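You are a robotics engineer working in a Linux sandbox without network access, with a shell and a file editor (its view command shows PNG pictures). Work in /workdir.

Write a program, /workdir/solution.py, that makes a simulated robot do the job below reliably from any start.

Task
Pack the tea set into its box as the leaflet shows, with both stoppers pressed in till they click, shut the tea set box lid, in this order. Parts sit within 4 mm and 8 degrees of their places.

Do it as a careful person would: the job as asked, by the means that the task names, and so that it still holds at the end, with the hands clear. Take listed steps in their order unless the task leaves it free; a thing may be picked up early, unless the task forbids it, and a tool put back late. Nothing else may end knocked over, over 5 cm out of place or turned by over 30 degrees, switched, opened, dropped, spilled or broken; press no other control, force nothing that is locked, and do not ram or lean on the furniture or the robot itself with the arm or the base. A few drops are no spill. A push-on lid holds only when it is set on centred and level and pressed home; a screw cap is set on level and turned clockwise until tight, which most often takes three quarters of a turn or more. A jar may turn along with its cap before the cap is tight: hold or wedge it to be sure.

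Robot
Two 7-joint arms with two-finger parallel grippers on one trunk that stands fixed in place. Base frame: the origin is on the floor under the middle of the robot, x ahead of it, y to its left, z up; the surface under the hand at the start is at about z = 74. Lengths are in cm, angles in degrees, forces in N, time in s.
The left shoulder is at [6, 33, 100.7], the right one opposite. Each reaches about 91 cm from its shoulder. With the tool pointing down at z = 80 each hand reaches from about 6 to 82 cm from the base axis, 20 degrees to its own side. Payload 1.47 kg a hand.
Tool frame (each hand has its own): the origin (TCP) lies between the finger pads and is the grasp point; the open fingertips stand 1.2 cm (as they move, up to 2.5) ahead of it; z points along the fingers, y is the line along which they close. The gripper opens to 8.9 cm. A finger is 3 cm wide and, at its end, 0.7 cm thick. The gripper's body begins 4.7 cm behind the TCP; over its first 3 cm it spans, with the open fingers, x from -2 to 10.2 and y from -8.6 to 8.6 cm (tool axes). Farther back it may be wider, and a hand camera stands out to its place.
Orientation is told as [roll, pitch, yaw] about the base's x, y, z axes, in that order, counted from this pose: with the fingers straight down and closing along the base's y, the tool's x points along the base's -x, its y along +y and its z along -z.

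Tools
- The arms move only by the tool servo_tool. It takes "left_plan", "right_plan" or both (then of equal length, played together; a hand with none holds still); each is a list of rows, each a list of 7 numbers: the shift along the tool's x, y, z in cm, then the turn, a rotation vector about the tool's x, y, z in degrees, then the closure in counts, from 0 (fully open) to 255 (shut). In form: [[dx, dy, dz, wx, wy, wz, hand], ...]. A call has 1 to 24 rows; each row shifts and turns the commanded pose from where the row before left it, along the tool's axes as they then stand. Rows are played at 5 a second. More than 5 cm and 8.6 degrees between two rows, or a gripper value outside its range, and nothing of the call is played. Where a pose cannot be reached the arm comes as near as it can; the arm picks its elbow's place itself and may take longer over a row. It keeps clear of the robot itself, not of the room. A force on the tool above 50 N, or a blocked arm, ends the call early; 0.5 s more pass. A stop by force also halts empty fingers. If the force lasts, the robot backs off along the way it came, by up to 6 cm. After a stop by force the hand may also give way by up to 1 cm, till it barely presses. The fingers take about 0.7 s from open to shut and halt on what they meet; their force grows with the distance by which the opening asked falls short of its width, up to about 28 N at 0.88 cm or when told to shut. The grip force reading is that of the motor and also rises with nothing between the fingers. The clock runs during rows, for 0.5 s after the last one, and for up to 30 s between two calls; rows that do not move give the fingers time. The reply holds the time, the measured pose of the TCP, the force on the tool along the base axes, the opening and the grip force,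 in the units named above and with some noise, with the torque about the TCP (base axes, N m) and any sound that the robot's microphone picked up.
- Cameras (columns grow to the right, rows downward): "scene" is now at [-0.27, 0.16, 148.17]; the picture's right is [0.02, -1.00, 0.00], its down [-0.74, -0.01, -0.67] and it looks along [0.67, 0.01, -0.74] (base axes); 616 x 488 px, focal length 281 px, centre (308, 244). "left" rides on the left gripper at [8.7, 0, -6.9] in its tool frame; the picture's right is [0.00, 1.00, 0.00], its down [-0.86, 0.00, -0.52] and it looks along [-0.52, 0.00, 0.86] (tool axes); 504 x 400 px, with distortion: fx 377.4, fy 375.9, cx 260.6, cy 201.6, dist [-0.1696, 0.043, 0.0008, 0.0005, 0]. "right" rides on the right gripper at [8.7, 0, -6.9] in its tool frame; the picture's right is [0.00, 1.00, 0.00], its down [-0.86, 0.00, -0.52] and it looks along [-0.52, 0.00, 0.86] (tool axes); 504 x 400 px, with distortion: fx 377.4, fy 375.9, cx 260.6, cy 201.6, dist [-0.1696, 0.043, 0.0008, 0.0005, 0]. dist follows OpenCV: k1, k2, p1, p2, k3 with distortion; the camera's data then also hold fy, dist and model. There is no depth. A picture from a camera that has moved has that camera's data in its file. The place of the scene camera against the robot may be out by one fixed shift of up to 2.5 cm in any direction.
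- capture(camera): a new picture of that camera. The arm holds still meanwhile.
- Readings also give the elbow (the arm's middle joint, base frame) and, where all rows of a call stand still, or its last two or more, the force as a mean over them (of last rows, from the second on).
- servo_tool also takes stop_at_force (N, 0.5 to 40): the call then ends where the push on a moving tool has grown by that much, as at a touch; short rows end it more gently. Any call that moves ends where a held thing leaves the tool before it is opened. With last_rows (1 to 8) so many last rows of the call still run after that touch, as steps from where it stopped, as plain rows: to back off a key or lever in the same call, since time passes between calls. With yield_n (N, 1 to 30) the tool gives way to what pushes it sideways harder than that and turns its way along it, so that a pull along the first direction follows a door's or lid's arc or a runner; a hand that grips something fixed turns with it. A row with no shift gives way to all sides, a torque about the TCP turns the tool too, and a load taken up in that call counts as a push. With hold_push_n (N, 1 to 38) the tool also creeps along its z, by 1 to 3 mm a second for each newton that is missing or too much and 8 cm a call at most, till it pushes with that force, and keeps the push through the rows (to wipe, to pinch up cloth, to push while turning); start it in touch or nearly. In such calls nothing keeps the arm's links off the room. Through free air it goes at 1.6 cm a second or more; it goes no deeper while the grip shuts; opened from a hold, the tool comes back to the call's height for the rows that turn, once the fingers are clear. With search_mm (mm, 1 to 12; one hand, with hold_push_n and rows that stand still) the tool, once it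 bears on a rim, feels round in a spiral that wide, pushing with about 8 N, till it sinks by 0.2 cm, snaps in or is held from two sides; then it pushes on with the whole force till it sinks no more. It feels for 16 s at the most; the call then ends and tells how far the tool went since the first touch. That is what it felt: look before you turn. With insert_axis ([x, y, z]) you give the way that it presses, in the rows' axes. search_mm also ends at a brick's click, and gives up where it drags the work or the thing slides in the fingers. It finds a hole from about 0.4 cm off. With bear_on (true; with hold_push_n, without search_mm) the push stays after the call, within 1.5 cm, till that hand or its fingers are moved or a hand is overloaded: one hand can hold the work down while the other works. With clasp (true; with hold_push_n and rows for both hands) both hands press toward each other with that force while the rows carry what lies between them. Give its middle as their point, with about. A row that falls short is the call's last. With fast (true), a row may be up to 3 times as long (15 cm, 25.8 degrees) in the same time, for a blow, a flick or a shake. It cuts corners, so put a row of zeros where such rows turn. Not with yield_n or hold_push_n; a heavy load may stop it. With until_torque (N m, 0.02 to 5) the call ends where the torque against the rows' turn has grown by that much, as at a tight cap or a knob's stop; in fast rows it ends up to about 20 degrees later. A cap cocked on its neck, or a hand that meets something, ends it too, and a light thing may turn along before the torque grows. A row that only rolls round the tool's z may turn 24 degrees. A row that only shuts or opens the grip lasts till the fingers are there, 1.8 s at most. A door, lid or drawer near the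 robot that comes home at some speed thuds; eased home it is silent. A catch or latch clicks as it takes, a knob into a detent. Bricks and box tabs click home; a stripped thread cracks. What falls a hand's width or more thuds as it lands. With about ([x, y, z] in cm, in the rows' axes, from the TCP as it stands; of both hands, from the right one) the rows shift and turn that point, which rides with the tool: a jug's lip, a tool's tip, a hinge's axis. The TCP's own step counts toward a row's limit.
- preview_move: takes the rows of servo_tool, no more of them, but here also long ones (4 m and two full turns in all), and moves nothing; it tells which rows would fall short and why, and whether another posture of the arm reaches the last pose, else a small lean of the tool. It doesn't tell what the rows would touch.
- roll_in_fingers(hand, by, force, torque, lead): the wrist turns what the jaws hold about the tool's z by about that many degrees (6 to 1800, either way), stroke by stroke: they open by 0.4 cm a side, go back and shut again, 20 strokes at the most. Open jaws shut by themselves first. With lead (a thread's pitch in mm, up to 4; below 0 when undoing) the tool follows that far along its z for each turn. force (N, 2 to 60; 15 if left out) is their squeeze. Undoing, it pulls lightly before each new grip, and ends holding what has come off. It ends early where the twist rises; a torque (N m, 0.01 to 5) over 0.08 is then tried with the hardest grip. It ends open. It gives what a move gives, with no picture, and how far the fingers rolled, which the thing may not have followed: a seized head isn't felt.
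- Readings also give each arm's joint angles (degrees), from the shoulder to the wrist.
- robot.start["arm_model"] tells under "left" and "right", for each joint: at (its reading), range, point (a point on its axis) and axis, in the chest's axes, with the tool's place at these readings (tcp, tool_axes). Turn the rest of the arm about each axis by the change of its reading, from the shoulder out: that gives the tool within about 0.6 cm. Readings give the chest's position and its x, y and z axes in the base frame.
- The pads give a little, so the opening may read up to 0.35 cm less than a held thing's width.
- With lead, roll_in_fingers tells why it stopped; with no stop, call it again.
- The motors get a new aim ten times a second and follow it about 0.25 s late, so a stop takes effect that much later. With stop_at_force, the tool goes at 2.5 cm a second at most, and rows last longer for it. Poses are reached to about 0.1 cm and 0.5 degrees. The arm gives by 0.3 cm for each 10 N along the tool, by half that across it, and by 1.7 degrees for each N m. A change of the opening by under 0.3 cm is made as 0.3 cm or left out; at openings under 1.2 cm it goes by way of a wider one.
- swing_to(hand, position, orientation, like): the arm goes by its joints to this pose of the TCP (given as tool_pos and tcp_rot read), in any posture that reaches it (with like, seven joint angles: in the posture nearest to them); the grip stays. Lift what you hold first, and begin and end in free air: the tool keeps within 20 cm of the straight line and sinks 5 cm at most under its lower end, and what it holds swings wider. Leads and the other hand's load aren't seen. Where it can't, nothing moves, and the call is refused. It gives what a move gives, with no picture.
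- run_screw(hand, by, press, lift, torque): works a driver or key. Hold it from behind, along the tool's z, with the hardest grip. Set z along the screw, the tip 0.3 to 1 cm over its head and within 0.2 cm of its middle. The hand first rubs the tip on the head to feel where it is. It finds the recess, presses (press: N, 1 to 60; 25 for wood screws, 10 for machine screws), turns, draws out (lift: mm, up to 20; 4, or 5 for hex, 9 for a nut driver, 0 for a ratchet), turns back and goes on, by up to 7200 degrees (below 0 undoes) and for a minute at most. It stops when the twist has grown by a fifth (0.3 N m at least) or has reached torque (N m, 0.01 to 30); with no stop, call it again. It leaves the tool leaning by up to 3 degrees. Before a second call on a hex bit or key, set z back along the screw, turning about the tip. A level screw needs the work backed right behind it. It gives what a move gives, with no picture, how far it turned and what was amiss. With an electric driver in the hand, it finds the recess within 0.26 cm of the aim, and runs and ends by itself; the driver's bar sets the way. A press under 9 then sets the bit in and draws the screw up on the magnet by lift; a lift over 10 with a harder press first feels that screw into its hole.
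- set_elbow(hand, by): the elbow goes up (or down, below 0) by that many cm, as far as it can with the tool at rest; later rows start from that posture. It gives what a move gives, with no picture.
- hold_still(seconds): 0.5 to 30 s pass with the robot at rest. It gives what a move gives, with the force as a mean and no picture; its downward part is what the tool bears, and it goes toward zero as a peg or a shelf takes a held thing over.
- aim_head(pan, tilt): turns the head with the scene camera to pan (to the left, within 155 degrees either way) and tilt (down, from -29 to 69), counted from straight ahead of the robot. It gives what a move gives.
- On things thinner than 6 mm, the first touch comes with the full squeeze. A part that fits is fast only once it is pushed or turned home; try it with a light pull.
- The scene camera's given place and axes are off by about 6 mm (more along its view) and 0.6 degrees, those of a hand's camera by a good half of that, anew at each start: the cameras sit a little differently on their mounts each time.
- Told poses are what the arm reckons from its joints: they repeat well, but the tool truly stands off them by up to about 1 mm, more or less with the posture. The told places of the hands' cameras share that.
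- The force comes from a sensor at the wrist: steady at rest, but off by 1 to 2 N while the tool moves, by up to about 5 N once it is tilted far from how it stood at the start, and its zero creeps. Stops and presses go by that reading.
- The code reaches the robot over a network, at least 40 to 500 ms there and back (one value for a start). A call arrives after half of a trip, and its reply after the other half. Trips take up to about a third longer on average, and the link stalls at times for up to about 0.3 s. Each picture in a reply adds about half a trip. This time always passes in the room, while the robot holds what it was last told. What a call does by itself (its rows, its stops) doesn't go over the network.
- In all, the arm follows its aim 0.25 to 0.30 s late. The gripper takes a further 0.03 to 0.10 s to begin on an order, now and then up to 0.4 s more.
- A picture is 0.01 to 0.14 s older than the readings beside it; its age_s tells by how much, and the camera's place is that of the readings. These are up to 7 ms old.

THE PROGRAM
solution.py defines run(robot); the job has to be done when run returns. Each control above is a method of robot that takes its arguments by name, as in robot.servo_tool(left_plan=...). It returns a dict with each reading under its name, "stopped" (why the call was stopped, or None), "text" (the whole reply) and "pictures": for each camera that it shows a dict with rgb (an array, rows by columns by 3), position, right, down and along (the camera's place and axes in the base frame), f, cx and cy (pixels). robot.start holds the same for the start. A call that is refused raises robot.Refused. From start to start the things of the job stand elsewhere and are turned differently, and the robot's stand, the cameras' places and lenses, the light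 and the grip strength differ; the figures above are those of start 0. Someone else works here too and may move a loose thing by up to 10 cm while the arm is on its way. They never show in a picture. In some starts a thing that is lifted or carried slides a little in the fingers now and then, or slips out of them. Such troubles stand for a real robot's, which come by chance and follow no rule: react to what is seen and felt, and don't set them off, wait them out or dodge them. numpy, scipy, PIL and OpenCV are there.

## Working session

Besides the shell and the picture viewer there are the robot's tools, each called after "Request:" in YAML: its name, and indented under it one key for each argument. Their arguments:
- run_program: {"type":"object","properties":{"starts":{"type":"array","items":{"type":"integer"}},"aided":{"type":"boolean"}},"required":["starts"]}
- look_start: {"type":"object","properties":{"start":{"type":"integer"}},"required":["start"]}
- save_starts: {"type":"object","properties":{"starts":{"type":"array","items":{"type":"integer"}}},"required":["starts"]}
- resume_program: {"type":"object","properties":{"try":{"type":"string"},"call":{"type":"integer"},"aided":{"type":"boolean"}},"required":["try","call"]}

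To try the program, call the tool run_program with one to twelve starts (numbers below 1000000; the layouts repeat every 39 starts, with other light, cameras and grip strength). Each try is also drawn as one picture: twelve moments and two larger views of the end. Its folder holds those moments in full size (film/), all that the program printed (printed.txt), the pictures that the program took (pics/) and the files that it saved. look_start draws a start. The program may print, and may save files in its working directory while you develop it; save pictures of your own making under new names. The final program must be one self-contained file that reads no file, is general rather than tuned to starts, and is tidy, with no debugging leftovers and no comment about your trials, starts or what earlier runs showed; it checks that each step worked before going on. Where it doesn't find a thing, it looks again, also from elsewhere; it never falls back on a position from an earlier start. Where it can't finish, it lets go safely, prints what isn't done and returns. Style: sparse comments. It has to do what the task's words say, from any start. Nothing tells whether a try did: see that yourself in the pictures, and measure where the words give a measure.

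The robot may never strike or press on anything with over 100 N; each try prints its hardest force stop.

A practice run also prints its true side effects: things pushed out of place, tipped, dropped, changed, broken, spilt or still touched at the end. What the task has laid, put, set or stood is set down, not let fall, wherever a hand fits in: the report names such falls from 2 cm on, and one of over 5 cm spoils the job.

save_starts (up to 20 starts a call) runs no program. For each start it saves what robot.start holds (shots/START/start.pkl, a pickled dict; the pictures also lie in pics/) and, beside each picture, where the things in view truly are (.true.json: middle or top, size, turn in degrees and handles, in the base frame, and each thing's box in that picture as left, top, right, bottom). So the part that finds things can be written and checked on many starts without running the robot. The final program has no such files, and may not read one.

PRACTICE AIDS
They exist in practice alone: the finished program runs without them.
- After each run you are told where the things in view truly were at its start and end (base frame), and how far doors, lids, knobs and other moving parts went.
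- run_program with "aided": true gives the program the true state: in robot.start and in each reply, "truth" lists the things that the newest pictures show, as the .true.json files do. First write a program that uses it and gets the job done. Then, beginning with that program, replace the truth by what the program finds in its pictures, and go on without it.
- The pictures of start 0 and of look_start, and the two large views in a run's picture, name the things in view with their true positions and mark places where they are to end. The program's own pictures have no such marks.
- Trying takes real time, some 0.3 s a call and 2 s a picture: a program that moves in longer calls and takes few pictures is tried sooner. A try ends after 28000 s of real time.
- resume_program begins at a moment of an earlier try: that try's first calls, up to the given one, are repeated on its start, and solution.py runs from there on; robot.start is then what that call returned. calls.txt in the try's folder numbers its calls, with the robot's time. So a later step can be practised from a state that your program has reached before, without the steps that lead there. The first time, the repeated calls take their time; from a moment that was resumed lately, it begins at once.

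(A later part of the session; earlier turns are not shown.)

```bash
cd /workdir; sed -n 123,252p runs/024_start33/trace.txt | sed 's/J \[.*M \[[^]]*\]//' | grep -v "swing\|align 1" | cut -c1-230
```

```text
82 178 l reach_for>travel>go>grip 1 [ 28.04  47.93 111.96] [  -0.1    9.9 -169.8] F [ 0.   0.2 -0.1] o 6.67 0.0  
84 PIC 31 left pack>reach_for>look>look
    judge []
  ## note missing strainer | extra 
!! the black caddy is not where it was seen; trying again
86 PIC 32 left pack>reach_for>look>look
    judge [('black caddy', 0.94, 1.0, [0.04, 0.0]), ('black stopper', 0.43, 1.0, [-1.52, -0.53])]
  ## reach_for ('black caddy', array([72.23, 26.4 , 74.  ]), 0, 'left', array([72.34, 26.43, 79.16, 15.  , 12.  ]), array([ 70.74,  10.93,  79.93, -50.43,  12.  ]), np.float64(0.0), ('true', array([ 0.07, -0.1 ,  0.  ]), 'yaw', 0,
87 187 l pack>take>align>line 2 [72.38 26.38 82.16] [   0.    12.1 -165. ] F [0.1 0.1 0. ] o 6.67 0.1  
89 189 l pack>take>align>line 2 [72.3  26.41 82.17] [   0.    12.1 -165. ] F [ 0.1  0.1 -0.1] o 6.67 0.0  
90 192 l fill>pack>take>line 8 [72.33 26.48 79.13] [   0.    12.1 -165. ] F [0.  0.2 0.1] o 6.67 0.0  
91 193 l fill>pack>take>grip 1 [72.33 26.46 79.16] [   0.    12.1 -165. ] F [ 0.2 -0.1  0.3] o 5.42 18.7  
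92 195 l fill>pack>take>line 6 [72.38 26.42 83.14] [   0.    12.1 -165. ] F [ 0.3  0.1 -0.9] o 5.42 19.6  
95 PIC 33 left put>sight_load>look>look
    sight_load black caddy agree 0.75 d [-0.39  0.07 -0.24] rot [-0.11  1.33  0.  ]
    refit_box box agree 0.98 d [-0.12 -0.3   0.01] rot [0. 0. 0.]
96 200 l pack>put>align>line 2 [70.53 10.84 83.21] [  0.   13.2 129.6] F [ 0.1  0.  -1.1] o 5.42 18.6  
97 203 l fill>pack>put>line 13 [70.55 10.81 81.64] [  0.   13.2 129.5] F [ 0.3  0.  -1. ] o 5.42 19.1  stopped in row 9 (left hand): the force on the tool changed by as much as was asked; the c
98 205 l fill>pack>put>line 4 [70.53 10.85 84.24] [  0.   13.2 129.6] F [ 0.1  0.  -0.9] o 5.42 18.5  
99 PIC 34 left put>sight_load>look>look
    sight_load black caddy agree 0.62 d [-0.25  0.01 -0.16] rot [ 0.02  0.43 -0.  ]
    refit_box box agree 0.94 d [ 0.01  0.06 -0.  ] rot [ 0.    0.   -0.08]
100 206 l pack>put>align>line 2 [70.81 10.65 83.39] [  0.   13.9 129.6] F [ 0.2  0.3 -1.1] o 5.42 18.6  
101 209 l fill>pack>put>line 13 [70.81 10.72 82.03] [  0.   13.9 129.6] F [-0.2  0.6 -0.6] o 5.42 18.8  stopped in row 7 (left hand): the force on the tool changed by as much as was asked; the c
102 210 l fill>pack>put>line 4 [70.74 10.55 84.41] [  0.   13.9 129.6] F [ 0.2  0.1 -1. ] o 5.42 19.3  
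103 PIC 35 left put>sight_load>look>look
    sight_load black caddy agree 0.63 d [0.02 0.   0.04] rot [-0.14 -0.07 -0.  ]
    refit_box box agree 0.94 d [-0.    0.03  0.02] rot [ 0.    0.   -0.05]
104 212 l pack>put>align>line 3 [70.73 10.55 83.42] [  0.1  13.9 129.6] F [ 0.1  0.1 -1. ] o 5.42 19.3  
106 214 l pack>put>align>line 2 [70.85 10.64 83.32] [  0.   13.9 129.6] F [ 0.1  0.  -0.9] o 5.42 18.8  
108 218 l fill>pack>put>line 13 [70.78 10.71 82.  ] [  0.1  13.8 129.6] F [-0.7  0.8 -0.8] o 5.42 19.5  stopped in row 8 (left hand): the force on the tool changed by as much as was asked; the c
109 219 l fill>pack>put>line 4 [70.83 10.66 84.39] [  0.1  13.9 129.6] F [ 0.1  0.1 -1. ] o 5.42 18.9  
110 221 l pack>put>give_way>line 2 [70.83 10.65 84.41] [  0.   13.9 129.6] F [ 0.   0.1 -1.1] o 5.42 18.7  
!! the black caddy does not go into its place; trying again
114 227 l attempt>recover>set_down>line 4 [72.34 26.39 80.67] [   0.    12.1 -165.2] F [ 0.2  0.  -0.9] o 5.42 19.0  
115 230 l attempt>recover>set_down>line 8 [72.44 26.4  79.37] [   0.    12.  -165.2] F [0.3 0.2 0.7] o 5.42 18.8  stopped in row 8 (left hand): the force on the tool changed by as much as was asked; the c
116 231 l recover>set_down>release>grip 1 [72.44 26.4  79.36] [   0.    12.  -165.2] F [0.2 0.1 0. ] o 6.67 0.0  
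117 233 l recover>set_down>release>line 5 [72.46 26.42 83.33] [   0.    12.  -165.1] F [ 0.2  0.  -0.1] o 6.67 0.1  
118 PIC 36 left recover>set_down>look>look
  ## note missing strainer | extra 
120 PIC 37 left pack>reach_for>look>look
    judge [('black caddy', 0.95, 1.0, [0.05, -0.01]), ('black stopper', 0.32, 1.0, [-1.37, -0.68])]
  ## reach_for ('black caddy', array([72.59, 26.58, 74.  ]), 0, 'left', array([72.69, 26.61, 79.16, 15.  , 12.  ]), array([70.61, 11.12, 79.96, -5.55, 12.  ]), np.float64(0.0), ('true', array([ 0.01, -0.08,  0.  ]), 'yaw', 0, 'til
121 237 l pack>take>align>line 2 [72.65 26.62 82.19] [   0.    12.  -165.2] F [0.3 0.1 0.1] o 6.67 0.1  
123 239 l pack>take>align>line 2 [72.76 26.61 82.1 ] [   0.    12.  -164.7] F [0.3 0.2 0. ] o 6.67 0.0  
125 242 l fill>pack>take>line 7 [72.69 26.62 79.23] [   0.    12.  -165.2] F [0.3 0.1 0. ] o 6.67 0.1  
126 244 l fill>pack>take>grip 1 [72.69 26.6  79.24] [   0.    12.  -165.2] F [ 0.5 -0.1  0.3] o 5.42 18.5  
127 246 l fill>pack>take>line 5 [72.68 26.61 83.2 ] [   0.    12.  -165.2] F [ 0.   0.3 -0.8] o 5.42 18.9  
130 PIC 38 left put>sight_load>look>look
    sight_load black caddy agree 0.71 d [-0.25  0.1  -0.15] rot [-0.08  1.53 -0.  ]
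    refit_box box agree 0.97 d [0.04 0.01 0.  ] rot [ 0.  0. -0.]
131 252 l pack>put>align>line 2 [70.65 11.04 83.33] [ -0.1  13.4 174.5] F [ 0.3  0.1 -0.9] o 5.42 18.5  
133 254 l pack>put>align>line 2 [70.77 10.89 83.16] [ -0.1  13.4 174.5] F [ 0.1  0.2 -0.8] o 5.42 18.7  
135 257 l fill>pack>put>line 13 [70.79 11.01 81.74] [ -0.1  13.3 174.5] F [-0.7  0.2 -0.7] o 5.42 19.0  stopped in row 8 (left hand): the force on the tool changed by as much as was asked; the c
136 259 l fill>pack>put>line 4 [70.72 10.98 84.31] [  0.   13.8 174.5] F [ 0.3  0.3 -0.9] o 5.42 18.6  
137 PIC 39 left put>sight_load>look>look
    sight_load black caddy agree 0.74 d [ 0.    0.01 -0.07] rot [-0.   -1.23 -0.  ]
    refit_box box agree 0.95 d [-0.02 -0.01 -0.01] rot [ 0.    0.   -0.04]
138 261 l pack>put>align>line 3 [70.81 11.02 83.33] [  0.4  12.8 174.6] F [ 0.1  0.1 -0.9] o 5.42 19.1  
140 263 l pack>put>align>line 2 [70.81 10.9  83.31] [ -0.1  12.3 174. ] F [ 0.2 -0.1 -0.9] o 5.42 18.6  
142 266 l fill>pack>put>line 14 [70.75 10.99 81.63] [ -0.1  12.2 174.5] F [ 0.   0.  -0.9] o 5.42 18.6  stopped in row 10 (left hand): the force on the tool changed by as much as was asked; the 
143 268 l fill>pack>put>line 4 [70.86 10.98 84.32] [ -0.1  12.3 174.5] F [ 0.2  0.  -0.9] o 5.42 18.3  
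144 PIC 40 left put>sight_load>look>look
    sight_load black caddy agree 0.70 d [0.16 0.02 0.01] rot [ 0.38 -3.41 -0.  ]
    refit_box box agree 0.92 d [0.01 0.04 0.  ] rot [ 0.    0.   -0.02]
145 270 l pack>put>align>line 3 [71.02 10.94 83.3 ] [  0.1   8.9 174.5] F [ 0.1  0.  -0.9] o 5.42 18.8  
147 272 l pack>put>align>line 2 [71.14 10.94 83.24] [  0.1   8.9 174.5] F [ 0.   0.1 -0.9] o 5.42 18.8  
149 276 l fill>pack>put>line 13 [70.94 10.94 81.63] [  0.1   8.9 174.5] F [ 0.1  0.1 -1. ] o 5.42 17.9  stopped in row 9 (left hand): the force on the tool changed by as much as was asked; the c
150 278 l fill>pack>put>line 4 [71.05 10.86 84.4 ] [ -0.4   8.9 174.4] F [ 0.1  0.  -0.9] o 5.42 18.5  
151 279 l pack>put>give_way>line 2 [71.19 10.84 84.34] [ -0.4   8.9 174.4] F [ 0.1  0.1 -1. ] o 5.42 18.6  
!! the black caddy does not go into its place; trying again
155 285 l attempt>recover>set_down>line 4 [72.73 26.62 80.7 ] [   0.1   11.9 -165. ] F [ 0.1  0.  -0.9] o 5.42 18.6  
156 288 l attempt>recover>set_down>line 8 [72.8  26.61 79.42] [   0.1   11.8 -165. ] F [0.4 0.3 0.5] o 5.42 18.6  stopped in row 8 (left hand): the force on the tool changed by as much as was asked; the c
157 289 l recover>set_down>release>grip 1 [72.8  26.62 79.41] [   0.1   11.8 -165. ] F [0.2 0.  0. ] o 6.67 0.2  
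158 291 l recover>set_down>release>line 5 [72.76 26.64 83.42] [   0.1   11.9 -165. ] F [ 0.   0.  -0.3] o 6.67 0.0  
159 PIC 41 left recover>set_down>look>look
  ## note missing strainer | extra 
161 PIC 42 left pack>reach_for>look>look
    judge [('black caddy', 0.87, 1.0, [-0.03, 0.03]), ('black stopper', 0.42, 1.0, [-1.12, -0.02])]
  ## reach_for ('black caddy', array([72.9 , 26.82, 74.  ]), 0, 'left', array([72.94, 26.82, 79.23, -0.  , 24.  ]), array([70.58, 11.11, 80.02, 24.38, 24.  ]), np.float64(0.0), ('true', array([-0.  , -0.12,  0.  ]), 'yaw', 0, 'til
162 296 l pack>take>align>line 3 [72.88 26.76 82.25] [   0.2   24.2 -179.9] F [ 0.2  0.3 -0.2] o 6.67 0.0  
164 298 l pack>take>align>line 2 [72.99 26.86 82.2 ] [ -0.4  23.8 179.8] F [ 0.3  0.4 -0.1] o 6.67 0.0  
166 301 l fill>pack>take>line 7 [72.97 26.76 79.23] [   0.2   23.7 -179.9] F [ 0.3  0.2 -0.2] o 6.67 0.1  
167 303 l fill>pack>take>grip 1 [72.98 26.76 79.25] [   0.2   24.  -179.9] F [ 0.1  0.5 -0.1] o 5.42 19.6  
168 304 l fill>pack>take>line 5 [72.95 26.79 83.26] [   0.2   24.  -179.9] F [ 0.3  0.3 -1.2] o 5.42 19.1  
171 PIC 43 left put>sight_load>look>look
    sight_load black caddy agree 0.86 d [0.14 0.12 0.  ] rot [-0.08 -0.58 -0.  ]
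    refit_box box agree 0.79 d [ 0.02  0.03 -0.02] rot [ 0.    0.   -0.07]
172 310 l pack>put>align>line 2 [70.64 11.02 83.02] [   0.2   23.6 -155.8] F [ 0.4  0.3 -0.7] o 5.42 18.8  
174 313 l pack>put>align>line 2 [70.63 10.92 83.07] [  -0.1   23.2 -155.4] F [ 0.3  0.3 -0.8] o 5.42 19.4  
176 317 l fill>pack>put>line 13 [70.65 10.95 80.07] [  -0.1   23.3 -155.4] F [ 0.5  0.4 -0.1] o 5.42 19.2  
177 318 l pack>put>release>grip 1 [70.63 10.93 80.05] [  -0.1   23.3 -155.6] F [0.4 0.3 0. ] o 6.67 0.1  
178 320 l pack>put>release>line 5 [70.66 10.88 84.04] [  -0.1   23.3 -155.6] F [0.3 0.4 0. ] o 6.67 0.0  
179 PIC 44 left fill>pack>look>look
    refit_box box agree 0.92 d [-0.    0.01 -0.03] rot [0.   0.   0.03]
    sits_well black caddy agree 0.76 d [-0.04  0.02 -0.07] rot [ 0.48  0.88 -0.  ]
  ## sits_well ('black caddy', True, array([-0.04,  0.02, -0.07,  0.48,  0.88,  0.  ]), ('true', array([0.16, 0.02, 0.06]), 'yaw', 0, 'tilt', 0, 'box', array([ 0.03, -0.12])))
```

```bash
cd /workdir; for s in 2 24 12 33 8 5; do echo == $s; grep "sight_load.*agree" runs/024_start$s/trace.txt | sed 's/    sight_load //; s/agree //' | tr -s ' ' | paste -sd'|' | fold -w 4000; done
```

```text
== 2
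white caddy 0.95 d [0.04 0.06 0.05] rot [ 0.04 0.22 -0. ]|black caddy 0.91 d [-0.14 -0.05 0.02] rot [-0.04 1.09 -0. ]|pitcher 0.68 d [ 0.25 -0.05 -0.16] rot [ 0.33 -0.77 4.28]|pot 0.73 d [ 0.24 -0.02 -0.02] rot [-0.12 -0.72 1.74]|white stopper 0.91 d [-0.08 -0. 0.06] rot [ 0.2 1.39 -0. ]|black stopper 0.70 d [ 0.16 -0.14 0.15] rot [-0.44 0.18 0. ]|strainer 0.68 d [-0.14 0.07 0.02] rot [0.64 3.08 0. ]|pot lid 0.97 d [-0.12 0.01 -0.04] rot [-0.08 1.57 -0.96]|lid rest 0.97 d [ 0.16 -0. 0.16] rot [-0.01 0.78 0. ]|scoop 0.72 d [ 0.05 -0. 0.08] rot [-0.02 0.56 -0.99]|tea pet 0.91 d [-0.11 -0.05 0.02] rot [ 0.21 0.54 -0.29]|cup 0.88 d [-0.17 -0.1 -0.32] rot [ 0.18 0.3 -0. ]|cup 0.94 d [-0.14 0. 0.05] rot [-0.19 -0.01 -0. ]|cup 0.94 d [-0.16 -0.05 -0.07] rot [-0.35 -0.08 -0. ]|cup 0.96 d [ 0.06 -0.02 -0.12] rot [ 0.26 -3.65 0. ]|cup 0.86 d [ 0.09 -0.02 0.07] rot [-0.32 -2.11 -0. ]|cup 0.90 d [-0.03 -0.04 0.05] rot [ 0.51 -0.47 0. ]
== 24
white caddy 0.96 d [-0. -0.11 0.07] rot [0.06 0.52 0. ]|black caddy 0.65 d [-0.27 -0.04 -0.24] rot [0.36 1.63 0. ]|black caddy 0.73 d [-0. -0. -0.] rot [-0.27 -0.9 0. ]|black caddy 0.69 d [ 0.03 -0.05 0.02] rot [-0.07 -0.75 0. ]|black caddy 0.90 d [-0.12 -0.02 0.02] rot [-0.03 1.24 0. ]|pitcher 0.86 d [-0.02 -0.02 0.05] rot [ 0.14 -1.1 -0.22]|pot 0.73 d [ 0.18 -0.1 0.08] rot [-0.1 -1.28 -0.24]|white stopper 0.92 d [-0.07 0.07 0.01] rot [0.14 0.1 0. ]|black stopper 0.93 d [-0.12 -0.02 -0.54] rot [-0.16 0.4 0. ]|strainer 0.74 d [-0.07 0.11 -0.08] rot [0.04 1.56 0. ]|pot lid 0.91 d [ 0.04 -0.12 0.04] rot [0.32 0.3 0.31]|lid rest 0.97 d [ 0.21 -0.03 0.21] rot [ 0.02 1.22 -0. ]|scoop 0.87 d [-0.11 0.02 -0.02] rot [-0.01 -0.09 -0.29]|tea pet 0.98 d [-0.1 -0.06 0.1 ] rot [-0.14 -0.48 -1.01]|cup 0.83 d [-0.09 -0.07 -0.1 ] rot [-0.01 -2.45 0. ]|cup 0.90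 d [-0.01 0.03 -0.04] rot [-0.47 0.02 0. ]|cup 0.89 d [-0.16 0.14 -0.06] rot [-0.01 0.53 0. ]|cup 0.92 d [-0. 0.1 -0.09] rot [-0.3 1.9 -0. ]|cup 0.90 d [-0.08 0.03 -0.03] rot [ 0.25 -0.88 0. ]|cup 0.91 d [-0.06 0.04 -0.02] rot [ 0.86 -0.32 0. ]
== 12
white caddy 0.93 d [-0. -0.04 0.04] rot [-0.22 0.44 0. ]|black caddy 0.90 d [-0.09 0.07 0.03] rot [-0.56 1.09 0. ]|pitcher 0.83 d [ 0.17 -0.03 0.1 ] rot [ 0.01 -1.2 1.7 ]|pot 0.70 d [-0.06 0.01 -0. ] rot [-0.19 -1.38 -3.04]|white stopper 0.94 d [-0.11 0. 0.04] rot [-0.27 1.34 -0. ]|black stopper 0.80 d [-0.14 0.16 -0.07] rot [ 0.45 0.3 -0. ]|strainer 0.73 d [-0.1 -0. 0.07] rot [-0.27 2.15 -0. ]|pot lid 0.84 d [-0.01 -0. -0.07] rot [-0.06 0.77 0.05]|lid rest 0.93 d [ 0.03 -0.07 0.09] rot [ 0.34 0.13 -0. ]|scoop 0.87 d [ 0.1 -0. -0.01] rot [-0.12 0.1 -0.06]|tea pet 0.90 d [0.02 0.06 0.12] rot [ 0.12 -0.37 -0.76]|cup 0.83 d [-0.17 0.12 -0.24] rot [-0.54 -0.83 0. ]|cup 0.90 d [-0.07 0.06 -0.01] rot [-0.07 -0.41 0. ]|cup 0.98 d [-0.04 0.03 0. ] rot [ 0.16 0.02 -0. ]|cup 0.84 d [ 0.02 -0.01 -0.01] rot [-0.84 -0.66 0. ]|cup 0.96 d [ 0.03 -0.01 0.03] rot [-0.44 -1.04 0. ]|cup 0.94 d [ 0.01 -0.02 -0.04] rot [-0.54 -0.62 0. ]
== 33
white caddy 0.94 d [-0.07 0.05 0.01] rot [ 0.08 0.17 -0. ]|black caddy 0.75 d [-0.39 0.07 -0.24] rot [-0.11 1.33 0. ]|black caddy 0.62 d [-0.25 0.01 -0.16] rot [ 0.02 0.43 -0. ]|black caddy 0.63 d [0.02 0. 0.04] rot [-0.14 -0.07 -0. ]|black caddy 0.71 d [-0.25 0.1 -0.15] rot [-0.08 1.53 -0. ]|black caddy 0.74 d [ 0. 0.01 -0.07] rot [-0. -1.23 -0. ]|black caddy 0.70 d [0.16 0.02 0.01] rot [ 0.38 -3.41 -0. ]|black caddy 0.86 d [0.14 0.12 0. ] rot [-0.08 -0.58 -0. ]|pitcher 0.82 d [-0.06 -0.04 -0.09] rot [-0.11 -0.55 -0.94]|pot 0.73 d [-0.13 -0.01 -0.24] rot [-1.32 -0.5 -0.8 ]|pot 0.69 d [ 0.36 -0.01 -0.06] rot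 [-0.38 -4.17 0.35]|white stopper 0.94 d [-0.15 -0.04 -0.15] rot [ 0.22 0.28 -0. ]|black stopper 0.72 d [-0.14 0.09 0.05] rot [-0.11 3.68 -0. ]|black stopper 0.71 d [0.06 0.03 0.22] rot [-0.39 1.88 0. ]|black stopper 0.69 d [-0.05 0.01 0.02] rot [-0.37 2.34 0. ]|black stopper 0.84 d [-0.15 -0.05 -0.04] rot [ 0.41 0.94 -0. ]|strainer 0.79 d [-0.08 -0.01 -0.03] rot [0.3 1.42 0. ]|pot lid 1.00 d [-0.13 -0.05 0.11] rot [0.08 0.75 0.38]|lid rest 0.91 d [ 0.1 -0.03 0.11] rot [ 0.27 -0.98 -0. ]|scoop 1.00 d [-0.08 -0.1 0.05] rot [ 0.23 -0.56 -0.07]|tea pet 0.93 d [-0.12 0.1 -0. ] rot [ 0.28 -0.78 -1.13]|cup 0.94 d [-0.01 0.13 -0.05] rot [-0.35 -0.49 0. ]|cup 0.98 d [-0.09 0.08 0.04] rot [ 0.22 -0.14 0. ]|cup 0.94 d [-0.03 0.05 0.07] rot [ 0.14 0.36 -0. ]|cup 1.00 d [-0.27 -0.03 -0.24] rot [ 0.18 0.7 -0. ]|cup 0.98 d [-0. -0.02 -0.02] rot [-0.63 0.44 -0. ]|cup 0.92 d [-0. -0.05 -0.05] rot [-0.55 -0.95 0. ]
== 8
white caddy 0.91 d [-0. -0.05 0.13] rot [-0.09 0.64 0. ]|black caddy 0.91 d [-0.18 -0.03 -0.12] rot [0.15 1.34 0. ]|black caddy 0.87 d [ 0.02 -0.01 0.04] rot [-0.12 -0.06 -0. ]|pitcher 0.85 d [ 0.02 -0.03 0.05] rot [-0.04 -0.67 -0.44]|pot 0.81 d [ 0.14 -0. 0.05] rot [-0.1 0.35 -1.13]|white stopper 0.89 d [ 0. 0.03 -0.01] rot [-0.13 0.62 -0. ]|black stopper 1.00 d [-0.01 -0.02 -0.24] rot [ 0.02 0.21 -0. ]|strainer 0.73 d [-0.08 0.01 -0.08] rot [-0.01 1.56 0. ]|pot lid 0.93 d [-0.1 -0.02 -0.1 ] rot [0.08 1.58 0.22]|lid rest 0.98 d [ 0.13 -0.01 0.12] rot [-0.23 -0.64 0. ]|scoop 1.00 d [ 0.01 0.05 -0.15] rot [-0.08 0.18 0.56]|tea pet 0.94 d [-0.04 0.13 0.1 ] rot [-0.86 0.73 -1.6 ]|cup 0.94 d [0.04 0.09 0.03] rot [-0.13 0.15 -0. ]|cup 0.96 d [-0.01 0.09 -0.02] rot [-0.69 -0.27 0. ]|cup 0.96 d [-0.06 0.08 0.05] rot [-0.32 0.11 0. ]|cup 0.96 d [-0.03 -0. 0.05] rot [0.43 0.98 0.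 ]|cup 0.92 d [ 0.04 -0.02 0.06] rot [0.09 0.08 0. ]|cup 0.94 d [ 0.01 -0.02 0.04] rot [-0.24 0.03 0. ]
== 5
white caddy 0.95 d [-0.07 -0.1 -0.06] rot [ 0.01 0.76 -0. ]|black caddy 0.78 d [-0.33 0.09 -0.13] rot [-0.47 1.89 0. ]|black caddy 0.72 d [-0.07 0.02 -0.03] rot [ 0.12 0.14 -0. ]|black caddy 0.82 d [0.03 0.02 0.01] rot [ 0.15 -0.95 0. ]|black caddy 0.78 d [-0.22 0.05 -0.03] rot [-0.32 1.92 -0. ]|pitcher 0.88 d [ 0.15 0.04 -0.03] rot [-0.15 -1.21 -0.2 ]|pot 0.66 d [ 0.04 0.04 -0.11] rot [-1.7 0.03 2.56]|pot 0.60 d [0.23 0. 0.01] rot [ 0.02 -2.48 2.1 ]|pot 0.72 d [ 0.14 0. -0.07] rot [-0.01 -2.73 0.15]|pot 0.79 d [-0.23 0.08 -0.03] rot [-0.33 -0.69 -0.66]|white stopper 0.96 d [-0.1 0.01 -0.05] rot [-0.14 1.46 -0. ]|black stopper 0.81 d [-0.18 0.04 -0.09] rot [-0.56 0.33 0. ]|strainer 0.81 d [-0.15 -0.03 -0.07] rot [-0.1 2.32 0. ]|pot lid 1.00 d [-0.19 -0.01 0.21] rot [-0.05 1.62 -1.36]|lid rest 0.98 d [-0.02 0.04 -0. ] rot [-0.07 -0.64 0. ]|scoop 1.00 d [-0.01 -0.03 -0.19] rot [ 0.07 -0.2 -0.5 ]|tea pet 0.94 d [-0.08 0.03 0.11] rot [-0.04 -0.15 0.62]|cup 0.87 d [-0.06 0.06 -0.26] rot [-0.43 -0.09 0. ]|cup 0.89 d [-0.19 -0.15 -0.08] rot [ 0. -0.51 -0. ]|cup 0.96 d [-0.09 -0.09 -0.03] rot [-0.02 0.1 -0. ]|cup 0.96 d [-0.06 -0.07 0.03] rot [-0.47 0.6 -0. ]|cup 0.94 d [ 0.07 0.08 -0.02] rot [-0.41 1.23 0. ]|cup 1.00 d [-0.02 -0.03 -0.02] rot [-0.39 0. 0. ]
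```

```bash
cd /workdir; cat > dev/show.py <<'E'
# show.py run idx... : pictures with believed parts drawn
from pics import *
import sys
K={k.name:k for k in KINDS}
P=pics(sys.argv[1]); ims=[]
for i in sys.argv[2:]:
    p=P[int(i)]; c=Canvas(p,1.5); v=mkview(p)
    if p['load']:
        k=K[p['load'][0]]; T=p['tool']@p['load'][1]
        c.dots(v.project(apply(T,np.r_[silhouette(v,k,T),k.inner,k.marks][:,0])),(0,255,0))
    for n,T,s in p['parts']:
        k=K[n]
        if v.depth(T[:3,3])>3: c.dots(v.project(apply(T,np.r_[silhouette(v,k,T),k.inner,k.marks][:,0])),(255,0,255),0.8)
    ims.append(c.out(i) if p['side']!='scene' else cv2.resize(c.im,(756,600)))
sheet(ims,2)
E
cd dev; ./py show.py 024_start33 33 34 38 43
```

```text
(no output)
```

View /workdir/dev/v.png

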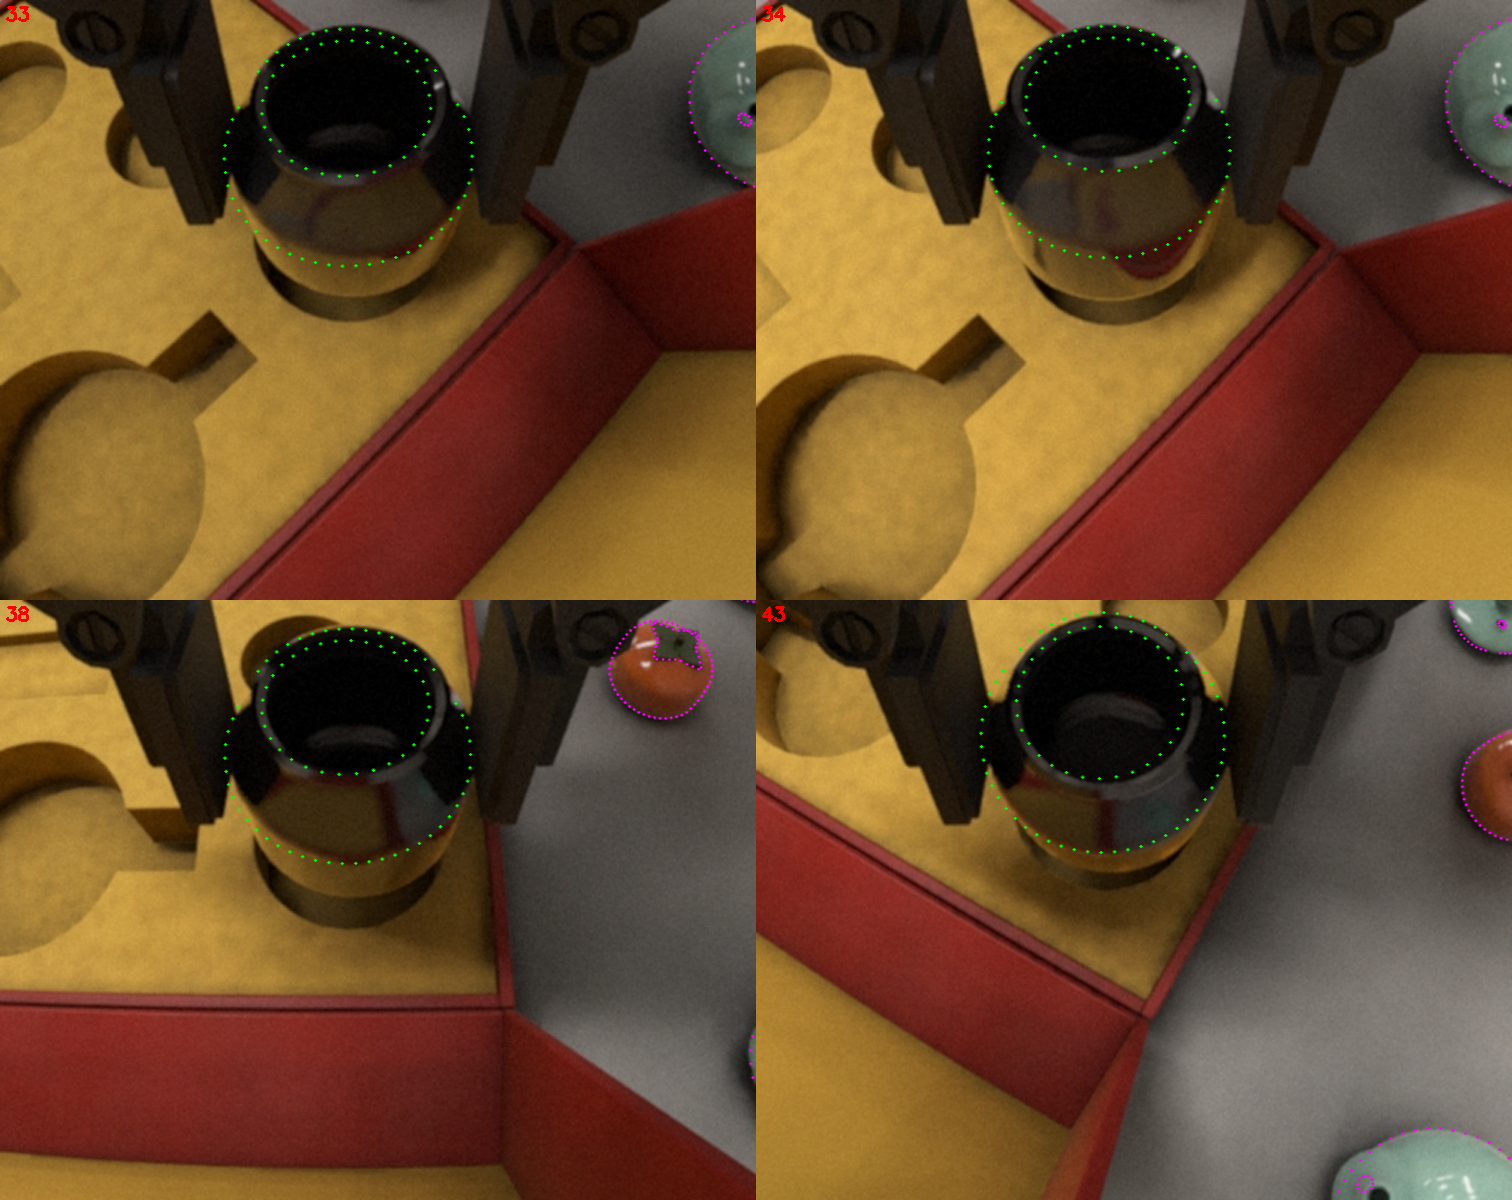

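```bash
cd /workdir; cat dev/mkexp.py; sed -n 92,100p runs/024_start33/calls.txt | cut -c1-200; cat > solution.py <<'E'
import numpy as np
from scipy.spatial.transform import Rotation
DOWN=np.diag([-1.,1,-1])
np.set_printoptions(precision=2,suppress=True)
def run(robot):
    r=robot.start; G=255*(1-4.45/8.88)
    def R(): return Rotation.from_euler('xyz',r['left_tcp_rot'],degrees=True).as_matrix()@DOWN
    def show(t): print(t,round(r['clock'],1),np.array(r['left_tool_pos']),np.array(r['left_tcp_rot']),'F',np.array(r['left_wrist_force']),r['left_opening'],r['stopped'])
    def mv(d,n,z=1,**k):
        nonlocal r
        s=R().T@np.array(d,float)/n
        r=robot.servo_tool(left_plan=[[*s,0,0,0,G]]*n+[[0,0,0,0,0,0,G]]*z,**k); show(str(k))
    p0=np.array(r['left_tool_pos']); show('start')
    def home(): mv([0,0,p0[2]-r['left_tool_pos'][2]],4); mv(p0-r['left_tool_pos'],1)
    mv([0,0,-3.1],13,yield_n=2,stop_at_force=8); home()
    mv([0,0,-3.1],13,yield_n=1); home()
    mv([0,0,-3.1],13,stop_at_force=4)
    mv([0,0,-0.2],1,3)
    mv([0,0,0.2],1,1)
    r=robot.servo_tool(left_plan=[[0,0,0,0,0,0,G]]*3,hold_push_n=8,search_mm=5,insert_axis=list(R().T@[0,0,-1.])); show('search'); print(r['text'][:600])
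E
```

```text
import sys,glob
from data import parts
NAME={'pet':'tea pet','rest':'lid rest'}
def build(body,starts):
    L=[]
    for s in starts:
        box,P=parts(s%39); L.append((box['centre'][:2],[(NAME.get(k,k),t['centre'][:2],t['yaw']) for k,t in P]))
    src=''.join(open(f).read() for f in sorted(glob.glob('/workdir/src/*.py')))
    src+='\nLAYOUTS=%r\n'%L+'''
def true_parts(w):
    K={k.name:k for k in KINDS}; P=min(LAYOUTS,key=lambda l:norm(w.box[:2,3]-l[0]))[1]
    w.parts=[Part(K[k],frame([*c,74],y if K[k].period else 0)) for k,c,y in P]
'''+body+open('/workdir/dev/trace.py').read()
    open('/workdir/solution.py','w').write(src)
92 195.2 s servo_tool
93 196.8 s swing_to
94 198.7 s swing_to
95 199.0 s capture
96 200.4 s servo_tool
97 203.0 s servo_tool
98 204.6 s servo_tool
99 204.9 s capture
100 206.3 s servo_tool
```

Request:
resume_program:
  try: "024_start33"
  call: 96
  aided: true

```text
start 33: the program ran to its end; ended at 222 s after 10 calls; force stops 0; side effects: gs caddy0 is still touched; picture: runs/025_start33/film.png
truly, at the start (base frame, cm): tea set box middle [63.2, -2.1, 75.8], turned -95.0 degrees; celadon pot middle [79.6, 27.5, 76.4], turned -106.0 degrees; celadon pot lid middle [55.4, 21.9, 75.4], turned 14.0 degrees; celadon pitcher middle [47.5, -40.0, 76.6], turned -131.0 degrees; small caddy middle [70.1, 32.3, 76.5], turned -7.0 degrees; small caddy middle [64.8, -34.2, 76.5], turned 126.0 degrees; celadon cup middle [44.9, 27.7, 75.5], turned -71.0 degrees; celadon cup middle [56.2, 32.6, 75.5], turned -46.0 degrees; celadon cup middle [41.5, 15.4, 75.5], turned -148.0 degrees; celadon cup middle [62.9, -43.3, 75.5], turned 22.0 degrees; celadon cup middle [44.7, -21.9, 75.5], turned -15.0 degrees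; celadon cup middle [52.0, -49.4, 75.5], turned 154.0 degrees; clay tea pet middle [62.9, 24.6, 75.4], turned 120.0 degrees; clay lid rest middle [64.9, -55.1, 75.3], turned 86.0 degrees; bamboo scoop middle [75.1, -50.8, 74.7], turned -143.0 degrees; caddy stopper middle [45.5, -5.1, 75.1], turned 151.0 degrees
truly, at the end (base frame, cm): tea set box middle [63.5, -2.3, 75.8], turned -96.0 degrees; celadon pot middle [79.6, 27.5, 76.4], turned -106.0 degrees; celadon pot lid middle [55.4, 21.9, 75.4], turned 14.0 degrees; celadon pitcher middle [47.5, -40.0, 76.6], turned -131.0 degrees; small caddy middle [70.7, 10.9, 78.3], turned -79.0 degrees; small caddy middle [68.1, -16.6, 77.3], turned 120.0 degrees; celadon cup middle [44.9, 27.7, 75.5], turned -71.0 degrees; celadon cup middle [56.2, 32.6, 75.5], turned -46.0 degrees; celadon cup middle [41.5, 15.4, 75.5], turned -148.0 degrees; celadon cup middle [62.9, -43.3, 75.5], turned 22.0 degrees; celadon cup middle [44.7, -21.9, 75.5], turned -15.0 degrees; celadon cup middle [52.0, -49.4, 75.5], turned 154.0 degrees; clay tea pet middle [62.9, 24.6, 75.4], turned 120.0 degrees; clay lid rest middle [64.9, -55.1, 75.3], turned 86.0 degrees; bamboo scoop middle [75.1, -50.8, 74.7], turned -143.0 degrees; caddy stopper middle [45.5, -5.1, 75.1], turned 151.0 degrees
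start 200.4 [70.53 10.84 83.2 ] [  0.   13.2 129.6] F [ 0.1  0.  -1.1] 5.42 None
{'yield_n': 2, 'stop_at_force': 8} 203.9 [70.46 11.12 80.55] [  0.   13.2 129.6] F [0.2 0.3 0. ] 5.42 stopped in row 14 (left hand): the force on the tool changed by as much as was asked; the commanded pose now lies on the row's line, as far along as the tool got
{} 205.7 [70.47 11.09 83.19] [  0.   13.2 129.6] F [ 0.   0.1 -0.9] 5.42 None
{} 206.9 [70.55 10.84 83.15] [  0.   13.2 129.6] F [ 0.1  0.2 -1.1] 5.42 None
{'yield_n': 1} 210.6 [70.49 11.12 80.73] [ -0.3  13.5 129.5] F [ 2.4 -0.3  2.7] 5.42 None
{} 212.4 [70.27 11.12 82.82] [  0.   13.2 129.6] F [ 0.1  0.2 -1.1] 5.42 None
{} 213.6 [70.56 10.83 83.21] [  0.   13.2 129.6] F [ 0.2  0.1 -0.8] 5.42 None
{'stop_at_force': 4} 216.5 [70.62 10.92 81.34] [  0.   13.2 129.6] F [-0.1  0.7 -0.3] 5.42 stopped in row 10 (left hand): the force on the tool changed by as much as was asked; the commanded pose now lies on the row's line, as far along as the tool got
{} 218.1 [70.62 10.92 81.33] [ -0.1  13.2 129.6] F [-0.7  2.5  1.7] 5.42 None
{} 219.3 [70.6  10.89 81.37] [ -0.1  13.1 129.6] F [ 0.6  2.4 -0.6] 5.42 None
search 222.3 [70.51 11.11 80.65] [  0.2  13.4 129.1] F [0.  2.2 0.5] 5.39 stopped in row 3 (left hand): it sank and bears again, or is held from two sides; the commanded pose is now the measured one
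clock: 222.3
left_tool_pos: [70.51, 11.11, 80.65]
left_tcp_rot: [0.2, 13.4, 129.1]
left_wrist_force: [0.0, 2.2, 0.5]
left_mean force: [-1.54, 3.38, 4.09]
left_moment: [-0.05, -0.02, 0.04]
left_opening: 5.39
left_grip_force: 18.4
left_joint angles: [14.6, 44.1, 3.0, 83.6, 8.5, 41.7, -40.2]
left_elbow: [29.3, 26.61, 118.11]
right_tool_pos: [28.05, -48.02, 112.04]
right_tcp_rot: [0.0, 10.0, 170.0]
right_wrist_force: [-0.2, -0.2, -0.4]
right_mean force: [-0.38, -0.28, -0.37]
right_moment: [0.03, -0.04, 0.0]
right_opening: 6.73
right_grip_force: 0.1
right_joint angles: [-36.7, -47.5, -1.1, 132.3, 3
```

```bash
cd /workdir/dev; cat > tload.py <<'E'
from pics import *
import sys,collections
K={k.name:k for k in KINDS}
def cases(runs):
    for r in runs:
        P=pics(r); last=None
        for i,p in enumerate(P):
            if 'sight_load' in p['who']:
                first=last!=i-1; last=i
                k=K[p['load'][0]]; T=p['tool']@p['load'][1]
                ts=[t for t in p['truth'] if t['name'].endswith(k.name.split()[-1]) and norm(np.array(t['centre'])-apply(T,(0,0,k.height/2)))<1.5]
                if ts and first: yield r,i,p,k,T,ts[0]
def close_view(p):
    v=mkview(p); w=p['opening']; tip=tip_ahead(w)
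    f=[cuboid(p['tool'],(-1.55,1.55),y,(tip-5,tip+0.05)) for y in ((w/2,w/2+1.3),(-w/2-1.3,-w/2))]
    return v,v.but(covered=0*v.covered,solids=f)
if __name__=='__main__':
    runs=[d.split('/')[-1] for d in sorted(glob.glob('/workdir/runs/02[1-4]*'))]
    S=collections.defaultdict(list)
    for r,i,p,k,T,t in cases(runs):
        v,c=close_view(p); A=frame(turn=bearing(p['tool'][:2,1])+90)
        cov=v.covered.copy(); v.solids=box_solids(p['box'],p['angle'])
        for n,Q,s in p['parts']+[(k.name,T,0)]: v.paint(apply(Q,K[n].hull),cov,grow=3)
        box,ag=fit(v.but(covered=cov),lambda B:foam_edges(v,B),p['box'],(0.3,0.3,0.05,0,0,0.3),(0.5,0.25,0.12),brighter_outside=True)
        tb=[q for q in p['truth'] if q['name']=='tea set box']
        be=np.r_[np.array(tb[0]['centre'][:2])-box[:2,3],0] if tb else np.zeros(3)
        row=[]
        for sp,spans in ((None,0),((0.4,0.1,0.4,1,4,3),(0.8,0.4,0.2,0.1)),((0.08,0.05,0.05,0.3,0.7,1.5),(0.3,0.15,0.1))):
            Q,a=fit_part(c,k,T,sp[:5]+(sp[5]*bool(k.period),),spans,marks=True,axes=A) if sp else (T,0)
            e=(np.array(t['centre'])-be-apply(Q,(0,0,k.height/2)))@A[:3,:3]
            row+=[*e,a]
        S[k.name].append(row+[t.get('tilt',0)])
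    np.set_printoptions(precision=2,suppress=True,linewidth=200)
    for n,R in S.items():
        R=np.array(R); print(n.ljust(14),len(R),'mean',R.mean(0),'\n',' '*16,'sd  ',R.std(0))
E
./py tload.py
```

```text
white caddy    10 mean [ 0.03 -0.02  0.01  0.    0.03  0.03 -0.04  0.94  0.04  0.03 -0.02  0.94  0.  ] 
                  sd   [0.09 0.11 0.07 0.   0.04 0.07 0.06 0.02 0.05 0.07 0.05 0.03 0.  ]
black caddy    12 mean [-0.04  0.06  0.01  0.    0.09  0.02  0.11  0.81 -0.03  0.04  0.02  0.77  0.25] 
                  sd   [0.09 0.12 0.07 0.   0.07 0.09 0.09 0.1  0.08 0.09 0.06 0.11 0.43]
pitcher        8 mean [ 0.01 -0.01 -0.02  0.    0.03  0.   -0.05  0.84  0.04  0.   -0.03  0.83  0.12] 
                  sd   [0.11 0.08 0.05 0.   0.06 0.03 0.05 0.02 0.06 0.04 0.05 0.02 0.33]
pot            8 mean [-0.03  0.11 -0.01  0.   -0.03  0.11  0.01  0.73 -0.04  0.12 -0.03  0.66  1.12] 
                  sd   [0.56 0.41 0.09 0.   0.61 0.4  0.08 0.05 0.55 0.4  0.08 0.07 1.45]
strainer       6 mean [-0.    0.05 -0.02  0.    0.05  0.02  0.02  0.76  0.02  0.02 -0.03  0.72  0.33] 
                  sd   [0.05 0.1  0.05 0.   0.04 0.05 0.05 0.03 0.04 0.05 0.04 0.02 0.47]
pot lid        6 mean [-0.08 -0.07  0.02  0.   -0.05 -0.01 -0.02  0.93 -0.08 -0.03  0.02  0.85  0.5 ] 
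                  sd   [0.13 0.08 0.03 0.   0.08 0.05 0.12 0.06 0.11 0.06 0.05 0.13 0.5 ]
lid rest       6 mean [ 0.05 -0.03  0.06  0.   -0.07 -0.01 -0.07  0.96  0.02 -0.02  0.03  0.9   0.17] 
                  sd   [0.09 0.04 0.02 0.   0.13 0.04 0.07 0.03 0.09 0.04 0.01 0.06 0.37]
scoop          6 mean [-0.06 -0.04  0.02  0.   -0.02 -0.03  0.08  0.93 -0.04 -0.03  0.03  0.94  0.  ] 
                  sd   [0.1  0.1  0.04 0.   0.09 0.05 0.07 0.07 0.1  0.05 0.03 0.04 0.  ]
tea pet        6 mean [-0.05  0.02  0.21  0.    0.03 -0.02  0.13  0.94  0.04 -0.01  0.16  0.91  0.67] 
                  sd   [0.07 0.03 0.03 0.   0.03 0.06 0.05 0.03 0.04 0.05 0.03 0.04 0.75]
cup            36 mean [-0.02 -0.02 -0.    0.    0.04 -0.04  0.03  0.92  0.01 -0.04  0.    0.89  0.31] 
                  sd   [0.08 0.12 0.05 0.   0.07 0.07 0.1  0.04 0.07 0.08 0.05 0.08 0.46]
black stopper  3 mean [-0.02 -0.03  0.05  0.    0.05 -0.04  0.12  0.86 -0.01 -0.02  0.05  0.71  2.  ] 
                  sd   [0.03 0.07 0.04 0.   0.02 0.13 0.14 0.11 0.01 0.09 0.05 0.16 0.82]
```

```bash
cd /workdir; grep -n "reach_for ('pot'," -B8 runs/024_start{33,5,24}/trace.txt | grep "PIC\|judge\|##" | cut -c1-330; grep -n "sits_well ('pot'," -B4 runs/024_start*/trace.txt | grep "PIC\|##" | cut -c1-250
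```

```text
runs/024_start33/trace.txt-278-  ## sits_well ('pitcher', True, array([ 0.04,  0.05,  0.18,  0.18, -0.77, -0.17]), ('true', array([-0.13, -0.06,  0.08]), 'yaw', 1, 'tilt', 0, 'box', array([-0.19,  0.07])))
runs/024_start33/trace.txt-282-203 PIC 48 left pack>reach_for>look>look
runs/024_start33/trace.txt-283-    judge [('pot', 0.79, 1.0, [-0.01, 0.05])]
runs/024_start33/trace.txt:284:  ## reach_for ('pot', array([79.41, 26.92, 74.  ]), 68, 'left', array([79.73, 27.34, 78.37, 53.  , 12.  ]), array([  69.57,   -0.28,   79.07, -110.77,   12.  ]), np.float64(0.0), ('true', array([0.61, 0.04, 0.02]), 'yaw', -174, 'tilt', 0, 'box', array([-0.19,  0.07])))
runs/024_start5/trace.txt-194-  ## sits_well ('pitcher', True, array([ 0.03,  0.01,  0.01, -0.16, -0.96,  0.18]), ('true', array([-0.07,  0.02, -0.02]), 'yaw', 0, 'tilt', 0, 'box', array([-0.04,  0.02])))
runs/024_start5/trace.txt-199-142 PIC 33 left pack>reach_for>look>look
runs/024_start5/trace.txt-200-    judge [('pot', 0.87, 1.0, [-0.0, 0.1])]
runs/024_start5/trace.txt:201:  ## reach_for ('pot', array([79.47, 40.92, 74.  ]), 44, 'left', array([80.  , 40.91, 78.37, -1.  , 12.  ]), array([  69.43,   11.76,   79.17, -136.46,   12.  ]), np.float64(0.0), ('true', array([0.58, 0.11, 0.02]), 'yaw', -170, 'tilt', 0, 'box', array([-0.04,  0.02])))
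runs/024_start5/trace.txt-242-176 PIC 37 left recover>set_down>look>look
runs/024_start5/trace.txt-243-  ## note missing  | extra 
runs/024_start5/trace.txt-245-178 PIC 38 left pack>reach_for>look>look
runs/024_start5/trace.txt-246-    judge [('pot', 0.92, 1.0, [-0.01, -0.01])]
runs/024_start5/trace.txt:247:  ## reach_for ('pot', array([80.91, 40.46, 74.  ]), 32, 'left', array([81.36, 40.75, 78.37, 32.  , 12.  ]), array([ 69.9 ,  11.74,  79.18, -91.73,  12.  ]), np.float64(0.0), ('true', array([0.6 , 0.02, 0.02]), 'yaw', -174, 'tilt', 0, 'box', array([-0.12, -0.16])))
runs/024_start24/trace.txt-193-  ## sits_well ('pitcher', True, array([ 0.06,  0.  ,  0.04,  0.4 , -0.51,  1.14]), ('true', array([0.1 , 0.01, 0.02]), 'yaw', 2, 'tilt', 0, 'box', array([ 0.03, -0.05])))
runs/024_start24/trace.txt-198-142 PIC 32 left pack>reach_for>look>look
runs/024_start24/trace.txt-199-    judge [('pitcher', 0.33, 1.0, [0.97, -0.14]), ('pot', 0.88, 1.0, [0.02, -0.13])]
runs/024_start24/trace.txt:200:  ## reach_for ('pot', array([61.79, 31.23, 74.  ]), -36, 'left', array([61.79, 31.23, 78.1 , -6.  ,  0.  ]), array([ 68.39,   4.56,  78.85, -55.  ,   0.  ]), np.float64(0.0), ('true', array([-0.78,  0.25,  0.02]), 'yaw', -3, 'tilt', 0, 'box', array([ 0.03, -0.05])))
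runs/024_start12/trace.txt-237-178 PIC 36 left fill>pack>look>look
runs/024_start12/trace.txt:240:  ## sits_well ('pot', True, array([ 0.06,  0.02,  0.06, -0.41, -0.33, -1.4 ]), ('true', array([-0.71,  0.06,  0.02]), 'yaw', 2, 'tilt', 0, 'box', array([-0.02, -0.03])))
runs/024_start2/trace.txt-180-127 PIC 32 left fill>pack>look>look
runs/024_start2/trace.txt:183:  ## sits_well ('pot', True, array([ 0.09, -0.  ,  0.07, -0.43, -0.14, -0.09]), ('true', array([-0.78,  0.11, -0.01]), 'yaw', -2, 'tilt', 0, 'box', array([0.07, 0.08])))
runs/024_start24/trace.txt-221-161 PIC 34 left fill>pack>look>look
runs/024_start24/trace.txt:224:  ## sits_well ('pot', True, array([ 0.12, -0.04,  0.09,  0.22, -0.27, -0.58]), ('true', array([-0.77,  0.22,  0.07]), 'yaw', -8, 'tilt', 0, 'box', array([0.27, 0.09])))
runs/024_start33/trace.txt-311-226 PIC 51 left fill>pack>look>look
runs/024_start33/trace.txt:314:  ## sits_well ('pot', True, array([ 0.02, -0.21,  0.19, -1.09, -0.97, -1.32]), ('true', array([ 0.79, -0.14,  0.29]), 'yaw', -177, 'tilt', 6, 'box', array([-0.05, -0.19])))
runs/024_start5/trace.txt-267-196 PIC 40 left fill>pack>look>look
runs/024_start5/trace.txt:270:  ## sits_well ('pot', True, array([-0.14,  0.05, -0.01, -0.55,  0.07,  0.53]), ('true', array([0.88, 0.1 , 0.32]), 'yaw', -174, 'tilt', 6, 'box', array([-0.13, -0.16])))
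runs/024_start8/trace.txt-184-133 PIC 29 left fill>pack>look>look
runs/024_start8/trace.txt:187:  ## sits_well ('pot', True, array([ 0.02, -0.13,  0.14,  0.34, -0.76, -0.41]), ('true', array([ 0.52, -0.15,  0.29]), 'yaw', 175, 'tilt', 5, 'box', array([-0.14,  0.02])))
```

```bash
cd /workdir/dev; cat > crop.py <<'E'
# crop.py kind run:idx ... : crops round the believed part of that kind
from pics import *
import sys
K={k.name:k for k in KINDS}
def crop(p,k,T,half=8,size=380,t='',draw=True):
    v=mkview(p); c=v.project(apply(T,(0,0,k.height/2))); s=float(v.scale(T[:3,3]))*half; z=size/(2*s)
    M=np.array([[-z,0,size/2+z*c[0]],[0,-z,size/2+z*c[1]]])
    im=cv2.warpAffine(p['pic']['rgb'][...,::-1].copy(),M,(size,size),flags=cv2.INTER_CUBIC)
    if draw:
      for x in v.project(apply(T,np.r_[silhouette(v,k,T),k.inner,k.marks][:,0])):
        cv2.circle(im,tuple(((M[:,:2]@x+M[:,2])*16).astype(int).tolist()),12,(255,0,255),-1,cv2.LINE_AA,4)
    cv2.putText(im,str(t),(5,20),0,0.6,(0,0,255),2); return im
def pose_in(p,k):
    if p['load'] and p['load'][0]==k.name: return p['tool']@p['load'][1]
    return min((T for n,T,s in p['parts'] if n==k.name),key=lambda T:norm(T[:3,3]-p['tool'][:3,3]))
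if __name__=='__main__':
    k=K[sys.argv[1]]; ims=[]
    for a in sys.argv[2:]:
        r,i=a.split(':'); p=pics('024_start'+r+'' if '_' not in r else r)[int(i)] if 1 else 0
        ims.append(crop(p,k,pose_in(p,k),t=a))
    sheet(ims,4)
E
sed -i 's#runs/{run}\*/pics.pkl#runs/{run}"+("" if "start" in run else "*")+f"/pics.pkl#; s#glob.glob(f./workdir#glob.glob(f"/workdir#; s#pics.pkl.)\[0\]#pics.pkl")[0]#' pics.py; sed -n 4p pics.py; ./py crop.py pot 33:48 33:49 33:51 5:33 5:38 5:40 24:32 24:33 24:34 8:27 8:28 8:29
```

```text
    P=pickle.load(open(glob.glob(f"/workdir/runs/{run}"+("" if "start" in run else "*")+f"/pics.pkl")[0],'rb'))
```

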